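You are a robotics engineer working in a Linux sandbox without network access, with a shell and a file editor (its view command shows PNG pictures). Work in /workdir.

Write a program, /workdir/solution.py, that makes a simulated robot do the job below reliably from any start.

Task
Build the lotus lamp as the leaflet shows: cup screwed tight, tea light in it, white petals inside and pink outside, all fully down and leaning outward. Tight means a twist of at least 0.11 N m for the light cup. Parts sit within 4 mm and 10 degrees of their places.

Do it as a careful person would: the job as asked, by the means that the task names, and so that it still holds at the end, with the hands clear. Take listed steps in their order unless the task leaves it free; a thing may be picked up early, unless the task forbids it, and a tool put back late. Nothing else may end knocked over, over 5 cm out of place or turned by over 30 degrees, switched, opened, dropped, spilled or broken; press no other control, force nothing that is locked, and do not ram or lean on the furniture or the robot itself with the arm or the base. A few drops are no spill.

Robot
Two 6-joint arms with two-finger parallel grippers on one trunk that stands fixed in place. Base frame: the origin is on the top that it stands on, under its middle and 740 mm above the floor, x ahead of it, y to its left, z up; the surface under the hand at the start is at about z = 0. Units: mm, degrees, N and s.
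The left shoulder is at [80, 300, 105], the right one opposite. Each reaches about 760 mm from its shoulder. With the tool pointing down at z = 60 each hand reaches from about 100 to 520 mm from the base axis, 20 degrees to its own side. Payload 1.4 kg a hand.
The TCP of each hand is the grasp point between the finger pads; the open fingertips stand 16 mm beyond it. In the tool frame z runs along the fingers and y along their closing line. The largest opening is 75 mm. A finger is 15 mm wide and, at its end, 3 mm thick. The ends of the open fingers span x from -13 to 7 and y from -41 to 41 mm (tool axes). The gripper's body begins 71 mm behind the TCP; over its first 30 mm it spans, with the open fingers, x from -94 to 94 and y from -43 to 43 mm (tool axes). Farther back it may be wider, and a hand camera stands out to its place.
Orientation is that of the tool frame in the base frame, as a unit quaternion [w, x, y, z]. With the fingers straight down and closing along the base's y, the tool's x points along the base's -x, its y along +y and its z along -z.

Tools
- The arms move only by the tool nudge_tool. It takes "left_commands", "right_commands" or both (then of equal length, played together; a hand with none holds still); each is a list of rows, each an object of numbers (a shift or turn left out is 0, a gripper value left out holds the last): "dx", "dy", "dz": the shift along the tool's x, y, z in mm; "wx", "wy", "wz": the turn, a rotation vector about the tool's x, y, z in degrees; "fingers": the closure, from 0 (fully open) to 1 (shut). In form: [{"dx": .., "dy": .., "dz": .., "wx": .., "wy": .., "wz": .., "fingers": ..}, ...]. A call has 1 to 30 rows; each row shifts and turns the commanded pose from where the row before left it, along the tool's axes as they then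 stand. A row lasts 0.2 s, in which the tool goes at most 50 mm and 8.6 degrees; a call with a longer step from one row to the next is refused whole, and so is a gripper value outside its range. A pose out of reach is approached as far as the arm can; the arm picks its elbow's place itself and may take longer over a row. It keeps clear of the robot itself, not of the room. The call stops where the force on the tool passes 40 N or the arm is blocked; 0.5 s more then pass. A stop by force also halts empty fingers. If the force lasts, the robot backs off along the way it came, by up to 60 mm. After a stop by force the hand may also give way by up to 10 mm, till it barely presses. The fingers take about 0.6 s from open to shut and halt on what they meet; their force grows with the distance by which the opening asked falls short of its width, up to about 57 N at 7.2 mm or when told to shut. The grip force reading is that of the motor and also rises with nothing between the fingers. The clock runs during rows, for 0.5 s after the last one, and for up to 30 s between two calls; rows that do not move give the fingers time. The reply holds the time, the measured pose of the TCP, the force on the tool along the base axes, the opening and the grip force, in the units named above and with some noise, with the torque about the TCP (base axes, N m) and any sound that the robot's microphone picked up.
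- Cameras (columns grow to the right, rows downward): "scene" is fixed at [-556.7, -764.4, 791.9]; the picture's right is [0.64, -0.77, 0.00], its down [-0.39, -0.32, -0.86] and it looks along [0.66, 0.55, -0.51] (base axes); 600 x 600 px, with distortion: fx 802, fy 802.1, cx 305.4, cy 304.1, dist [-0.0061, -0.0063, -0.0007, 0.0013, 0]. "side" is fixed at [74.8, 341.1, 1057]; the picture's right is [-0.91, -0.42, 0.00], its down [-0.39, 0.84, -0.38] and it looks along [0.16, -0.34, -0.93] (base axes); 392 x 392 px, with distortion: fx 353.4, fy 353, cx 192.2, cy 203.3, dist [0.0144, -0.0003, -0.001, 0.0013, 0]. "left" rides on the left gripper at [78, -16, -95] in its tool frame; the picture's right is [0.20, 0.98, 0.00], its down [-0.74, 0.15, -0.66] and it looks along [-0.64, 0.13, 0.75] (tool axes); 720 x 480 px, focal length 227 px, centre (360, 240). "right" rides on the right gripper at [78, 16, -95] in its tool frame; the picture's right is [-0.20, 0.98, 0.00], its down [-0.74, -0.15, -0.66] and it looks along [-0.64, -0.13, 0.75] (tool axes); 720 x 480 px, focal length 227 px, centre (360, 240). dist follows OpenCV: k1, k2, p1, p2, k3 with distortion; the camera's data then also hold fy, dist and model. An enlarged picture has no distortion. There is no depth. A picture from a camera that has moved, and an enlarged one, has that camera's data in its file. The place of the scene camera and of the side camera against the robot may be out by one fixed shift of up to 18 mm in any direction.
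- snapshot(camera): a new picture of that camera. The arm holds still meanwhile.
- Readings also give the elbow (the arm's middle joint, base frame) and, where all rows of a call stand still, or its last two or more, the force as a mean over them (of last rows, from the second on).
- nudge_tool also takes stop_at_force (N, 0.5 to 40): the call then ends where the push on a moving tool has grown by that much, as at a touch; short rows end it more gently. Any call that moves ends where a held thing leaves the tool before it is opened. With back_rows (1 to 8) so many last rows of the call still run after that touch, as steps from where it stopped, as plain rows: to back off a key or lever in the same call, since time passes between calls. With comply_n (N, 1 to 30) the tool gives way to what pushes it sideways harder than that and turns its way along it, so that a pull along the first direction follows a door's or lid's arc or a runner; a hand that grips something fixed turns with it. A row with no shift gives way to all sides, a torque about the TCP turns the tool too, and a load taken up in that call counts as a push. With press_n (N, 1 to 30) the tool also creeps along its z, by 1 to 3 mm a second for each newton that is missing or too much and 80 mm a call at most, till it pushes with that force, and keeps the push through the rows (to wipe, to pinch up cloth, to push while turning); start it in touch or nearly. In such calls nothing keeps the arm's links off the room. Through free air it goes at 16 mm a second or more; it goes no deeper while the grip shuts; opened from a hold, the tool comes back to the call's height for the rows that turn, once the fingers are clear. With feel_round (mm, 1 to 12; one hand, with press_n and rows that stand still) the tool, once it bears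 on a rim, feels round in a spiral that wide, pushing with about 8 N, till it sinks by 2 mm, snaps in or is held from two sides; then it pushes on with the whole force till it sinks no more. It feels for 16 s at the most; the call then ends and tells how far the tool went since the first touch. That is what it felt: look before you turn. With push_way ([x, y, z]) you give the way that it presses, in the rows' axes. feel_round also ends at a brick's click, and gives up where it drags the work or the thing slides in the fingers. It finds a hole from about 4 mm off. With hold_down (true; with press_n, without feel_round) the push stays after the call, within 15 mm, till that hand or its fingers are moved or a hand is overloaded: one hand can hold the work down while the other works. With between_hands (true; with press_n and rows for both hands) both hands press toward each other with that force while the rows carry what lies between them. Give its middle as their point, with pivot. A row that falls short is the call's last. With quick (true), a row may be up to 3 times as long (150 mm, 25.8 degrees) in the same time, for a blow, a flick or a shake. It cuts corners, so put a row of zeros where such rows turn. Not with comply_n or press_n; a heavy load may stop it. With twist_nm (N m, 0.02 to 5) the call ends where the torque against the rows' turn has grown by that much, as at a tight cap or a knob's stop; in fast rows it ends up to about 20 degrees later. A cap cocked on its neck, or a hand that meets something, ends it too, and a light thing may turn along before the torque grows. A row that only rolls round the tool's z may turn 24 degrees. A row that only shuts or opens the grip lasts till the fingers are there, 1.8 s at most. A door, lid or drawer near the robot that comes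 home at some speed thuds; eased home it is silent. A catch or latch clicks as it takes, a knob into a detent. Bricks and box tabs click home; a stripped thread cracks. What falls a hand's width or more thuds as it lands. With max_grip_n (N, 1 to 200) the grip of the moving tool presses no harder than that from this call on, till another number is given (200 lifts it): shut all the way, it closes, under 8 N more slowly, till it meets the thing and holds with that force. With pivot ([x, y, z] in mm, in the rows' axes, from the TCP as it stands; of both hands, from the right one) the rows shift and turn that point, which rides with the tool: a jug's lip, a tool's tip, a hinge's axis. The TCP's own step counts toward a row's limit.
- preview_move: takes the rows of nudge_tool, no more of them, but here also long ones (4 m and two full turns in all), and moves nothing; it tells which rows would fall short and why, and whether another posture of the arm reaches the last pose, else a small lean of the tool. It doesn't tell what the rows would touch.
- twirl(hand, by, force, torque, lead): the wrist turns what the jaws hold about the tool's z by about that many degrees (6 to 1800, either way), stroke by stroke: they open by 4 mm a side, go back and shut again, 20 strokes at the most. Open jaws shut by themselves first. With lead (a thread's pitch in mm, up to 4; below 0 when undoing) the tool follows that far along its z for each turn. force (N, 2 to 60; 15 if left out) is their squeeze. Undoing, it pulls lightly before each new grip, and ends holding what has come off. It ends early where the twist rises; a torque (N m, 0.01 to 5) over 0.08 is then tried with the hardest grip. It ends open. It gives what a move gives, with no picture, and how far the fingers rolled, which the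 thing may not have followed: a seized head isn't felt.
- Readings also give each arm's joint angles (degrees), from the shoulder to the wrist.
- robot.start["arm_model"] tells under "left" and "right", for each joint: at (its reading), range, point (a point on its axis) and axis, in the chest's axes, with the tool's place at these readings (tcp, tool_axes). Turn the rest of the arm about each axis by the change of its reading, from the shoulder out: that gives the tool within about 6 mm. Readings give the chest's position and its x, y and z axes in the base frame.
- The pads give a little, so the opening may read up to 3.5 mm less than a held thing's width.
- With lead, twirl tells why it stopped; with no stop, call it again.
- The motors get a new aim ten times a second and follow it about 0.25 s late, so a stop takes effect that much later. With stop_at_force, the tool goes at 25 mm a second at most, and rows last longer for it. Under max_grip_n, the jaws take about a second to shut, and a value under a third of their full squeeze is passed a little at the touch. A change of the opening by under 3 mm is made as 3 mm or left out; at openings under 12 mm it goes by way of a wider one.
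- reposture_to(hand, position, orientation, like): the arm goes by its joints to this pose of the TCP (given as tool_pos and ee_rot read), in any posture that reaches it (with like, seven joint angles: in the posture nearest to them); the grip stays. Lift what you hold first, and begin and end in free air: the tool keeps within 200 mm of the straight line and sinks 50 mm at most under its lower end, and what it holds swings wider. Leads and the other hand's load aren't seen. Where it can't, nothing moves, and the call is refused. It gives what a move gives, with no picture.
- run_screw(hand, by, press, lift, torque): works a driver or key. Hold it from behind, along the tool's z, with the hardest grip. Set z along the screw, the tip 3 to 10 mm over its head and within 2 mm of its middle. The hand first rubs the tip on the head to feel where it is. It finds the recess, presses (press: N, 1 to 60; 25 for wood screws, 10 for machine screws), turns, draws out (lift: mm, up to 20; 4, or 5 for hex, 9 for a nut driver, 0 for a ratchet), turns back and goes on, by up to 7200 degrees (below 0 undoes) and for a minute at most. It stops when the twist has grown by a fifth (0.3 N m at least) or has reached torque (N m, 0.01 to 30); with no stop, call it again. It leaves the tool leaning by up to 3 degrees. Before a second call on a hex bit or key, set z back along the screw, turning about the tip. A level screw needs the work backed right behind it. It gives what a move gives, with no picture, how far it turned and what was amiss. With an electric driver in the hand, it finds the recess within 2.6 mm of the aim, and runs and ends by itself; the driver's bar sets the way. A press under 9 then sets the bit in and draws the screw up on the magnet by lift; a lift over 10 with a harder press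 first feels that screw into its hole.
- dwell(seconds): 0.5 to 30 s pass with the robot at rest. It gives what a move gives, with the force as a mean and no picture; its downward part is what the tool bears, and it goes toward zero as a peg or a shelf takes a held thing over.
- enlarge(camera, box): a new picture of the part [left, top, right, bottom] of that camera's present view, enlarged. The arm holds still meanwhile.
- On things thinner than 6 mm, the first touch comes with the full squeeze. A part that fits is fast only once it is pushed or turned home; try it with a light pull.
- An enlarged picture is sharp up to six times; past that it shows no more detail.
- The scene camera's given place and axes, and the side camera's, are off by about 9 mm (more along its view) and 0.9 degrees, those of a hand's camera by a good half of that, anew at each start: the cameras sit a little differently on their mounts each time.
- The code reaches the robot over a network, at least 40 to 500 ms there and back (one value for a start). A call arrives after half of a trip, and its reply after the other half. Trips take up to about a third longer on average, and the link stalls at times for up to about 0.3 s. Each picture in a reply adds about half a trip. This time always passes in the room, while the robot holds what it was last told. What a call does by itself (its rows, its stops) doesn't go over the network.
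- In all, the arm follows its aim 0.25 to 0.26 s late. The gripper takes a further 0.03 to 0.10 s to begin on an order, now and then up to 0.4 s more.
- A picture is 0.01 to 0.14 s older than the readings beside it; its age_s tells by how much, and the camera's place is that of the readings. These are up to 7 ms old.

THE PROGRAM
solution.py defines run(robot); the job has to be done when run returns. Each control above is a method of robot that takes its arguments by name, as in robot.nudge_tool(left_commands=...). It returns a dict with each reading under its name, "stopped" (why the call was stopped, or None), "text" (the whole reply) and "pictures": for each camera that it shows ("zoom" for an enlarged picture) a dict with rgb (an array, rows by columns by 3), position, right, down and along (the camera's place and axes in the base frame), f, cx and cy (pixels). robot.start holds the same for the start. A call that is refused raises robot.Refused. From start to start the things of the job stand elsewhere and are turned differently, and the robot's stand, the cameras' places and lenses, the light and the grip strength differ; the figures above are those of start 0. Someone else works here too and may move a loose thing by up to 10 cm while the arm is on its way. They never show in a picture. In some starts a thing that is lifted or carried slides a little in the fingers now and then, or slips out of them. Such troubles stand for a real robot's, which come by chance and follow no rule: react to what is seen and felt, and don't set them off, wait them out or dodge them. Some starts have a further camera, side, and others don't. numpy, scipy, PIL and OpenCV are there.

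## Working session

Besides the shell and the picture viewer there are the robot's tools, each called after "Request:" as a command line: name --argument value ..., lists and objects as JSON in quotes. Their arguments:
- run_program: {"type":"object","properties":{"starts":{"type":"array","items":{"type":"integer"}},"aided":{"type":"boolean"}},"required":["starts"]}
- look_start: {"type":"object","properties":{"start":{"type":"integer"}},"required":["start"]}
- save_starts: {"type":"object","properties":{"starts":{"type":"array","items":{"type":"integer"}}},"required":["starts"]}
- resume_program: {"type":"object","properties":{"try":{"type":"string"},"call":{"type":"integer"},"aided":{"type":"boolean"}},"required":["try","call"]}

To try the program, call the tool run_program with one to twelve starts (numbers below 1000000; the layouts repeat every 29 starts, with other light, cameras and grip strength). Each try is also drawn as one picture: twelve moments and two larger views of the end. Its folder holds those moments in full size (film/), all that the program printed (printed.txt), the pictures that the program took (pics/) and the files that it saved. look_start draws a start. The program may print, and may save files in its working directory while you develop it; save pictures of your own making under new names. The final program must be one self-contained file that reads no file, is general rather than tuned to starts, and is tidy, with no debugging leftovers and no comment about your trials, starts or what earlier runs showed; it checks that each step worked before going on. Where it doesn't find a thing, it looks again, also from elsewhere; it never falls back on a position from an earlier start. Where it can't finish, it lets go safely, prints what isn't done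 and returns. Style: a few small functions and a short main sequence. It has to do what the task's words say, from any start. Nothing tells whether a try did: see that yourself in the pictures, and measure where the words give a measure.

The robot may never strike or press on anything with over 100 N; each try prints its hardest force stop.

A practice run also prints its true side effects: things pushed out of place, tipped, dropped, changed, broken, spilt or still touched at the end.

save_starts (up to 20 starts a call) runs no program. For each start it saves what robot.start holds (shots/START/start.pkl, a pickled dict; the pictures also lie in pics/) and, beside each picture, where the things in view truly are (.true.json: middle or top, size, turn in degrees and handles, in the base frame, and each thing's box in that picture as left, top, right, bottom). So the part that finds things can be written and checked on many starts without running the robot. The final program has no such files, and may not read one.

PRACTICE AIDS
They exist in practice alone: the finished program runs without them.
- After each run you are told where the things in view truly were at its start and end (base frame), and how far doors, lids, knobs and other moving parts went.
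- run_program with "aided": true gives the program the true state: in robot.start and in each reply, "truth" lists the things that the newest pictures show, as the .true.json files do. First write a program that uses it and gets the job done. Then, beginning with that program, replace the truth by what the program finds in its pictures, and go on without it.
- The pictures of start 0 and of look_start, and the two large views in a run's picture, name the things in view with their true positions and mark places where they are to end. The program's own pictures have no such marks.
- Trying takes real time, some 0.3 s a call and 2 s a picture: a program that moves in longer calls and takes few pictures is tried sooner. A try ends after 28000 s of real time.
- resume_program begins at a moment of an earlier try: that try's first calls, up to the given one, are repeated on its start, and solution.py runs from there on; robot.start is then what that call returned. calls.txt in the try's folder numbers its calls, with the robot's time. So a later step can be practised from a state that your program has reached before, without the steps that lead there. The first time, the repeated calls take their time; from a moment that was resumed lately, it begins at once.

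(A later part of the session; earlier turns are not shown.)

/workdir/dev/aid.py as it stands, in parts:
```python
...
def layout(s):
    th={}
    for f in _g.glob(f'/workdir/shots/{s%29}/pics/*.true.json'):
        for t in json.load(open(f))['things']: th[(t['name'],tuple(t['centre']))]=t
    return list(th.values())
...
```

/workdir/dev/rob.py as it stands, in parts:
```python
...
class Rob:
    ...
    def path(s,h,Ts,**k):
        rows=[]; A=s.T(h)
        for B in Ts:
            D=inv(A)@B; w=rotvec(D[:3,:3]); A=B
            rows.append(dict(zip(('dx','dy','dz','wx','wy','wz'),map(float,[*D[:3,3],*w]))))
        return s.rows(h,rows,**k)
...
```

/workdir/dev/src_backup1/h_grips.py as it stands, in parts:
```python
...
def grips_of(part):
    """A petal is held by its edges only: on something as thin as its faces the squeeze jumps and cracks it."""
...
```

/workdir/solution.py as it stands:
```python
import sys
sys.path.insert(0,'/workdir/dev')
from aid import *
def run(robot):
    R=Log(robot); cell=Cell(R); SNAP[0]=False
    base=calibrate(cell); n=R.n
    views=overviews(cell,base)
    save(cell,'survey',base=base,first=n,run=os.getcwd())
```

```bash
cd /workdir; for r in 028 034 035 036 037; do echo "=== $r"; cat runs/${r}_start0/solution.py; echo "--- printed"; head -c 1800 runs/${r}_start0/printed.txt; done; tail -45 runs/035_start0/log.txt | cut -c1-260
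```

```text
=== 028
import sys
sys.path.insert(0,'/workdir/dev')
from aid import *
def run(robot):
    cell,X=restore(robot,'light'); R=cell.robot; base=X['base']; G=X['G']; things=X['things']
    L,Rt=cell.arms; cell.park(L)
    t=min(things,key=lambda t:norm(t.pose[:2,3]-(442,-354))); things.remove(t); part=t.part
    t.pose,views=measure(cell,Rt,part,t.pose); cell.put(t,None)
    places={i:base@s@shift(z=-SLOT_DEPTH) for i,s in enumerate(part.slots)}
    c,key,steps,pl=next(chains(cell,part,t.pose,places,45)); print(c,key,[(a.name,g.name) for a,g in steps])
    cell.put(t,apply(t.pose,part.skin))
    pick_up(cell,steps[0][0],t,steps[0][1],views)
    hand_over(cell,steps[0][0],*steps[1],pl)
    arm,grip=steps[-1]; seat=places[key]; cell.shut(arm,FIRM)
    cell.park(cell.other(arm))
    at=lambda z: shift(z=z)@seat@inv(arm.hold)
    cell.travel(arm,arm.solve(at(45))[0]); cell.slide(arm,at(27),6)
    tab=apply(seat,grid((-9,0,9),(-3,3),(21,30,45)))
    f,views,fs=sight_load(cell,arm,base,tab); print('rel',twist(inv(seat)@f.pose),f.share,rel(R,seat))
    save(cell,'hover',base=base,G=G,things=things,seat=seat,who=arm.name)
    for z in (24,21,17,12,6,0,-3,-6):
        cell.slide(arm,at(z),3); print(z,twist(inv(seat)@arm.tool()@arm.hold).round(1),arm.force,*rel(R,seat))
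    let_go(cell,arm,grip.width+8,35); print(rel(R,seat))
    cell.put(key,apply(seat,part.skin))
    save(cell,'one',base=base,G=G,things=things,used=[(part,key)])
--- printed
5.343789844583014 3 [('right', 'tab edges'), ('left', 'blade faces')]
rel [-0.59 -0.02 30.68 -2.11  0.5  -1.39] 0.4439461883408072 ('centre off', [-1.4, 0.4, 28.3], 'yaw', 2, 'tilt', 1)
checkpoint hover call 218
24 [ 0.2  0.  25.7 -0.5  0.2  0.1] [-0.1  0.1  2.1] centre off [-0.7, -0.3, 24.3] yaw 3 tilt 2
21 [ 0.4 -0.4 23.1 -0.5  0.2  0.1] [-0.9  0.3  2.2] centre off [-0.7, -0.3, 21.3] yaw 3 tilt 2
17 [-0.8 -0.6 18.9 -0.4  0.2  0.2] [-1.3  0.8  1.6] centre off [-2.1, -0.4, 17.3] yaw 3 tilt 2
12 [-0.1 -0.8 13.9 -0.4  0.2  0.2] [-0.5  0.   1.2] centre off [-1.3, -1.1, 12.3] yaw 3 tilt 2
6 [-0.1 -0.   7.8 -0.5  0.2  0.1] [0.5 1.3 1.2] centre off [-1.3, -1.1, 6.3] yaw 3 tilt 2
0 [-0.6 -0.5  2.4 -0.3  0.2  0.2] [-1.  -0.2  2.7] centre off [-1.3, -1.1, 0.3] yaw 3 tilt 2
-3 [-1.  -0.1  1.6 -0.4  0.3  0.1] [-2.5  2.1  8.8] centre off [-2.1, -0.4, 0.3] yaw 3 tilt 2
-6 [-2.5  0.1  1.2 -0.4  0.7  0.2] [-3.6  3.9 10.5] centre off [-2.7, -1.2, 0.3] yaw 4 tilt 2
('centre off', [-0.2, 1.9, -0.7], 'yaw', 3, 'tilt', 3)
checkpoint one call 237
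=== 034
import sys
sys.path.insert(0,'/workdir/dev')
from aid import *
def run(robot):
    cell,X=restore(robot,'light'); R=cell.robot; base=X['base']; G=X['G']; things=X['things']
    L,Rt=cell.arms; cell.park(L)
    t=min(things,key=lambda t:norm(t.pose[:2,3]-(442,-354))); things.remove(t); part=t.part
    t.pose,views=measure(cell,Rt,part,t.pose); cell.put(t,None)
    places={i:base@s@shift(z=-SLOT_DEPTH) for i,s in enumerate(part.slots)}
    c,key,steps,pl=next(chains(cell,part,t.pose,places,45)); print(c,key,[(a.name,g.name) for a,g in steps])
    cell.put(t,apply(t.pose,part.skin))
    pick_up(cell,steps[0][0],t,steps[0][1],views)
    hand_over(cell,steps[0][0],*steps[1],pl)
    arm,grip=steps[-1]; seat=places[key]; cell.shut(arm,FIRM)
    cell.park(cell.other(arm))
    at=lambda z,x=0,y=0: seat@shift(x,y,z)@inv(arm.hold)
    cell.travel(arm,arm.solve(at(45))[0]); cell.slide(arm,at(27),6)
    tab=apply(seat,grid((-9,0,9),(-3,3),(21,30,45)))
    f,views,fs=sight_load(cell,arm,base,tab); print('rel',twist(inv(seat)@f.pose),f.share,rel(R,seat))
    save(cell,'hover',base=base,G=G,things=things,seat=seat,who=arm.name)
    for x,y in ((2.5,2.5),(-2,-3)):
        cell.slide(arm,at(27,x,y),3); cell.slide(arm,at(21,x,y),3); print(twist(inv(seat)@arm.tool()@arm.hold).round(1),arm.force,*rel(R,seat))
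        r=cell.command(arm,'nudge_tool',**{arm.name+'_commands':[{'dz':0.}]*3},press_n=4,feel_round=5,push_way=(-arm.tool()[2,:3]).tolist())
        print(r['stopped'],twist(inv(seat)@arm.tool()@arm.hold).round(1),arm.force,*rel(R,seat))
        arm.aim=arm.reading
        cell.slide(arm,shift(z=27-twist(inv(seat)@arm.tool()@arm.hold)[2])@arm.tool(),3)
--- printed
5.320632957861294 3 [('right', 'tab edges'), ('left', 'blade faces')]
rel [-0.19 -0.28 30.18 -3.94 -1.51 -3.79] 0.4418604651162791 ('centre off', [-2.2, 1.0, 28.3], 'yaw', 2, 'tilt', 3)
checkpoint hover call 218
[ 2.1  2.  22.  -0.3  0.3 -0. ] [ 0.9 -0.7  2. ] centre off [0.6, 1.3, 20.3] yaw 6 tilt 3
stopped in row 3 (left hand): it sank and bears again, or is held from two sides; the commanded pose is now the measured one [-3.6  0.   2.4 -0.2  2.3  0.2] [-1.2  0.9  1.8] centre off [-1.9, -1.8, 0.3] yaw 6 tilt 2
[-0.7 -2.6 21.5 -0.2 -0.1  0. ] [ 0.8 -0.8  1.4] centre off [-0.8, -5.3, 20.3] yaw 7 tilt 4
None [-10.8  -5.   19.9  -0.2   3.7  -0.4] [0.1 1.4 5.7] centre off [-8.4, -8.2, 19.3] yaw 7 tilt 2
=== 035
import sys
sys.path.insert(0,'/workdir/dev')
from aid import *
def run(robot):
    cell,X=restore(robot,'light'); R=cell.robot; base=X['base']; G=X['G']; things=X['things']
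    L,Rt=cell.arms; cell.park(L)
    t=min(things,key=lambda t:norm(t.pose[:2,3]-(442,-354))); things.remove(t); part=t.part
    t.pose,views=measure(cell,Rt,part,t.pose); cell.put(t,None)
    places={i:base@s@shift(z=-SLOT_DEPTH) for i,s in enumerate(part.slots)}
    c,key,steps,pl=next(chains(cell,part,t.pose,places,45)); print(c,key,[(a.name,g.name) for a,g in steps])
    cell.put(t,apply(t.pose,part.skin))
    pick_up(cell,steps[0][0],t,steps[0][1],views)
    hand_over(cell,steps[0][0],*steps[1],pl)
    arm,grip=steps[-1]; seat=places[key]; cell.shut(arm,FIRM)
    cell.park(cell.other(arm))
    at=lambda z,x=0,y=0: seat@shift(x,y,z)@inv(arm.hold)
    cell.travel(arm,arm.solve(at(45))[0]); cell.slide(arm,at(27),6)
    tab=apply(seat,grid((-9,0,9),(-3,3),(21,30,45)))
    f,views,fs=sight_load(cell,arm,base,tab); print('rel',twist(inv(seat)@f.pose),f.share,rel(R,seat))
    save(cell,'hover',base=base,G=G,things=things,seat=seat,who=arm.name)
--- printed
5.373264302119533 3 [('right', 'tab edges'), ('left', 'blade faces')]
rel [ 0.55 -1.31 28.05 -1.43 -1.81 -2.16] 0.4525862068965517 ('centre off', [-1.3, -1.1, 26.3], 'yaw', -1, 'tilt', 2)
checkpoint hover call 218
=== 036
def run(robot):
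    T=[robot.start['time']]
    def go(w,g=None):
        r=robot.nudge_tool(left_commands=[{'fingers':1-w/75}],**({} if g is None else {'max_grip_n':g}))
        dt=r['time']-T[0]; T[0]=r['time']
        return f"{w}/{g}->{r['left_width']},{r['left_finger_force']:.0f}N,{dt:.1f}s"
    for seq in ([(8,200)],[(7,200)],[(12.5,200),(9.3,200),(6.2,200)],[(7,5)],[(0,2)],[(0,5)],[(0,12)],[(0,20)]):
        for k in range(3):
            out=[go(*a) for a in seq]; r=robot.dwell(seconds=.6); T[0]=r['time']; print(*out,'|',r['left_width'],r['left_finger_force']); go(22+k,200)
--- printed
8/200->9.0,11N,1.1s | 9.0 9.9
8/200->9.4,8N,1.0s | 9.4 7.2
8/200->8.3,29N,1.2s | 8.3 28.8
7/200->9.0,13N,1.1s | 9.0 13.3
7/200->8.3,31N,1.2s | 8.3 30.7
7/200->9.0,15N,1.0s | 9.0 14.9
12.5/200->13.0,0N,1.0s 9.3/200->9.7,0N,1.4s 6.2/200->8.6,18N,1.3s | 8.6 18.1
12.5/200->12.6,0N,1.0s 9.3/200->9.4,2N,1.4s 6.2/200->8.3,31N,0.8s | 8.3 30.4
12.5/200->12.2,0N,1.0s 9.3/200->9.4,5N,1.3s 6.2/200->7.9,32N,0.9s | 7.9 32.2
7/5->7.6,46N,1.8s | 7.2 44.0
7/5->7.2,34N,1.8s | 7.2 34.5
7/5->7.6,18N,1.6s | 6.8 38.9
0/2->6.8,42N,2.3s | 6.8 41.1
0/2->7.9,2N,1.6s | 7.9 2.5
0/2->6.8,46N,2.4s | 6.8 45.7
0/5->6.5,43N,2.3s | 6.5 42.6
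0/5->7.9,4N,1.6s | 7.9 3.4
0/5->6.8,54N,1.6s | 6.5 52.5
0/12->6.8,28N,2.0s | 6.8 28.7
0/12->6.5,39N,1.9s | 6.5 40.1
0/12->7.2,12N,1.6s | 7.2 12.0
0/20->6.8,31N,1.8s | 6.8 30.9
0/20->6.8,23N,1.6s | 6.8 22.5
0/20->6.5,36N,1.8s | 6.5 36.1
=== 037
def run(robot):
    def go(w,g=None,h='right'):
        r=robot.nudge_tool(**{h+'_commands':[{'fingers':1-w/75}]},**({} if g is None else {'max_grip_n':g}))
        return f"{r[h+'_width']},{r[h+'_finger_force']:.0f}"
    print(go(8,200,'left'))
    for first,then in ((5,19),(7,19),(19,19)):
      out=[]
      for k in range(14):
        go(26+k%7); out.append(go(0,first)+'>'+go(0,then))
      print(first,*out)
--- printed
9.0,11
5 17.3,8>16.9,17 17.6,5>16.9,16 17.3,8>16.9,17 17.3,8>16.9,16 17.6,5>16.9,15 17.3,7>16.9,14 17.3,8>16.9,17 17.3,9>16.9,17 17.3,7>16.9,15 17.3,8>16.9,15 17.3,9>16.9,16 17.6,8>16.9,14 17.3,7>16.9,14 17.3,8>16.9,17
7 17.3,8>16.9,16 17.6,5>16.9,16 17.3,7>16.9,15 17.6,9>16.9,16 18.0,5>16.9,16 17.3,7>16.9,15 17.3,8>16.9,17 17.3,8>16.9,16 17.6,5>16.9,15 17.6,7>16.9,16 17.6,9>16.9,17 18.0,5>16.9,16 17.6,7>16.9,17 17.6,8>16.9,17
19 17.3,15>17.3,15 16.9,17>16.9,16 16.9,15>16.9,16 16.9,17>16.9,17 16.9,17>16.9,16 16.9,15>16.9,16 17.3,15>17.3,15 17.3,15>17.3,17 16.9,16>16.9,16 17.3,16>17.3,15 17.3,15>16.9,17 16.9,15>16.9,15 17.3,16>17.3,16 16.9,17>16.9,17
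    lag [ 0.78 -1.27 -1.53] [-0.33  0.2   0.35] q [-12.   7. 123.  19. -12. -22.]
#190 t=330.5 nudge_tool right n=3  [430.6, -356.3, 22.2] F [-1.9, 0.7, 0.3] M [0.03, 0.02, 0.07] w 30.2 0.0 
    lag [-0.07 -0.57 -2.08] [-0.25  0.32  0.38] q [-11.   9. 123.  17. -12. -21.]
#191 t=331.3 nudge_tool right n=1  [430.9, -356.7, 23.0] F [-0.4, -0.4, -0.9] M [-0.03, -0.01, -0.04] w 30.2 0.1 
    lag [ 0.23 -0.97 -1.28] [-0.03  0.27  0.07] q [-11.   9. 123.  17. -12. -21.]
#192 t=332.1 nudge_tool right n=1  [431.4, -355.9, 24.8] F [-0.3, 0.8, 0.1] M [0.0, 0.02, 0.01] w 30.2 0.0 
    lag [ 0.73 -0.17  0.52] [ 0.14 -0.09 -0.36] q [-11.   8. 123.  17. -12. -20.]
#193 t=334.4 nudge_tool right n=1 {'max_grip_n': 5.0} [432.5, -355.1, 26.1] F [0.8, 0.5, 3.1] M [0.01, 0.13, -0.02] w 17.3 7.1 
#194 t=335.8 nudge_tool right n=1 {'max_grip_n': 19.0} [432.5, -355.2, 26.1] F [-0.1, 0.0, 1.9] M [-0.02, 0.14, -0.02] w 16.9 14.5 
#195 t=336.9 nudge_tool right n=3  [432.0, -356.1, 59.0] F [1.0, 0.3, -2.8] M [-0.02, -0.02, -0.01] w 16.9 15.1 
    lag [ 0.95 -0.33 -0.37] [ 0.05 -0.56 -0.28] q [-11.   5. 118.  24. -12. -20.]
#196 t=341.2 nudge_tool right n=18  [332.7, -114.9, 202.8] F [-2.5, 0.8, -1.3] M [-0.01, -0.1, 0.0] w 16.9 14.3 
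    lag [ 1.39 -1.49 -3.04] [-0.56 -0.3   0.09] q [  5.  -5. 117.  49. -54.  89.]
#197 t=345.1 nudge_tool left n=16  [350.2, -88.5, 301.0] F [-1.0, 0.1, -0.8] M [0.07, -0.01, -0.04] w 49.7 0.0 
    lag [-1.49  1.27  1.81] [ 0.02 -0.25  0.46] q [-40.  19.  63.  50.  30. -56.]
#199 t=349.5 nudge_tool left n=18  [409.8, -46.0, 228.2] F [4.5, -1.2, -0.1] M [0.0, 0.01, -0.02] w 49.7 0.1 
    lag [-0.33 -0.27  1.9 ] [-0.09 -0.77  0.38] q [ -24.   33.   77.   40.   73. -100.]
    fit white petal [198, 200] moved [-2.06  1.09  0.32 -0.89 -0.21  0.45] share 0.75 n 65 shifts [0.8 0.5]
#201 t=351.9 nudge_tool left n=1  [409.7, -46.3, 228.8] F [-0.3, -0.5, -0.3] M [-0.02, 0.03, -0.03] w 22.7 0.1 
#202 t=358.0 nudge_tool left n=27  [283.4, -95.2, 267.0] F [-0.5, -0.5, 1.8] M [0.03, -0.07, 0.05] w 22.7 0.1 
    lag [0.62 2.5  4.58] [-0.69 -0.21  0.73] q [-80.  25.  62.  63. -72. -50.]
#204 t=359.3 nudge_tool left n=3  [316.3, -97.1, 253.1] F [-0.5, -3.9, 1.9] M [0.07, -0.02, 0.05] w 22.7 0.0 
    lag [0.35 0.95 0.88] [-0.1  -0.37  0.45] q [-75.  23.  69.  47. -70. -38.]
#205 t=360.5 nudge_tool left n=3  [325.1, -97.9, 250.1] F [-1.1, -2.0, -0.3] M [-0.02, 0.03, 0.02] w 22.7 0.0 
    lag [-0.35  0.26  0.77] [-0.26 -0.31  0.29] q [-74.  23.  71.  43. -69. -36.]
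#206 t=362.3 nudge_tool left n=1 {'max_grip_n': 5.0} [325.5, -97.4, 251.1] F [-0.4, -5.2, 4.1] M [0.01, 0.14, 0.16] w 7.6 48.4 
#207 t=363.3 nudge_tool right n=1  [332.8, -115.1, 201.7] F [3.1, -1.5, 0.8] M [-0.02, 0.06, -0.01] w 30.2 0.0 
#208 t=364.5 nudge_tool right n=3  [328.1, -151.5, 225.9] F [-3.4, 1.4, -2.8] M [-0.06, -0.01, 0.01] w 30.2 0.1 
    lag [ 0.39 -0.48 -3.61] [-0.44  0.05 -0.27] q [ -3.  -4. 110.  66. -56.  77.]
#209 t=365.3 nudge_tool left n=1 {'max_grip_n': 19.0} [325.8, -97.4, 250.2] F [0.3, -2.9, 1.6] M [0.03, -0.06, 0.06] w 7.6 35.6 
#210 t=368.7 nudge_tool right n=14  [244.6, -483.9, 229.1] F [0.3, -1.0, -1.4] M [0.02, -0.04, -0.01] w 30.2 0.1 
    lag [ 0.56  0.14 -4.63] [ 0.61  0.25 -0.02] q [-45. -25. 106.  60.  -0.   0.]
#211 t=370.9 nudge_tool left n=8  [353.5, -18.7, 145.7] F [3.1, -3.0, 1.2] M [0.03, 0.06, 0.02] w 7.2 34.7 
    lag [-0.89 -0.25  0.23] [-0.11 -0.03  0.57] q [-51.  -3. 122.   3.  -4.  22.]
#212 t=372.3 nudge_tool left n=3  [353.6, -17.7, 128.7] F [-0.5, -0.4, 3.3] M [0.06, 0.09, 0.05] w 7.2 35.3 
    lag [-0.63  0.96  1.34] [-0.23 -0.11  0.66] q [-51.  -2. 125.  -2.  -4.  22.]
#214 t=375.8 nudge_tool right n=12  [362.5, -74.5, 77.6] F [-2.5, -1.3, 1.0] M [-0.08, -0.05, -0.01] w 30.2 0.1 
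    lag [ 0.21 -1.1  -2.5 ] [-0.4   0.04 -0.23] q [ 28.   1. 122.  21. -10.  40.]
#216 t=381.1 nudge_tool right n=22  [275.6, -67.6, 84.0] F [-0.3, -1.2, 0.8] M [-0.02, 0.1, 0.0] w 30.2 0.0 
    lag [-0.13 -1.47 -2.88] [-0.15  0.35 -0.01] q [ 55. -22. 145.  19.   0. -97.]
    fit base [213] moved [-0.19 -1.07  0.53  0.02 -0.02  0.29] share 0.68 n 179 shifts [0.]
    fit base [215] moved [-0.41 -1.98  0.44 -0.02 -0.04 -0.1 ] share 0.81 n 213 shifts [0.]
    fit base [217] moved [-1.22 -0.92 -0.27 -0.04 -0.12 -0.01] share 0.76 n 212 shifts [0.]
    fit white petal [213, 215, 217] moved [-1.8   0.07 -0.52 -1.52 -2.05 -2.81] share 0.45 n 105 shifts [0.1 0.1 0.1]
CHECKPOINT hover 218
```

```bash
cd /workdir; cp -r src dev/src_backup2; cat > dev/t16.py <<'E'
import sys; sys.path.insert(0,'dev')
from aid import *
print([len(grips_of(p)) for p in (WHITE,PINK,CUP)], [sum(g.name=='tab edges' for g in grips_of(p)) for p in (WHITE,PINK)])
import collections
C=collections.Counter()
for s in range(29):
    L=layout(s)
    for t in L:
        if t['name']=='lotus petal':
            x,y,z=t['centre']
            if x<135 and abs(abs(y)-300)<150: print(s,t['centre'],t['size'][0]>50)
            C[(t['size'][0]>50,round(z),t['tilt'])]+=1
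print(sorted(C.items(),key=lambda i:-i[1])[:14])
print({t['name'] for s in range(29) for t in layout(s)})
print([sum(t['name']=='lotus petal' for t in layout(s)) for s in range(29)])
E
python dev/t16.py
```

```text
[922, 1044, 120] [162, 156]
0 [104.0, -152.0, 11.0] False
6 [102.0, -153.0, 11.0] False
19 [108.0, 153.0, 4.0] True
24 [130.0, 164.0, 4.0] True
26 [124.0, 181.0, 4.0] True
27 [132.0, 195.0, 4.0] True
[((True, 4, 57), 114), ((False, 11, 101), 114), ((False, 4, 76), 15), ((True, 48, 3), 10), ((True, 23, 48), 5), ((True, 24, 50), 4), ((False, 27, 72), 4), ((False, 11, 100), 2), ((True, 19, 38), 2), ((True, 20, 37), 2), ((True, 17, 40), 1), ((True, 22, 34), 1), ((False, 20, 56), 1), ((False, 18, 58), 1)]
{'lotus base', 'tail feather', 'petal rack', 'lotus petal', 'empty peacock plaque', 'battery tea light', 'light cup', 'plaque jig'}
[10, 10, 10, 10, 10, 10, 10, 10, 10, 10, 10, 10, 10, 10, 10, 10, 10, 10, 10, 10, 10, 10, 10, 10, 10, 10, 10, 10, 10]
```

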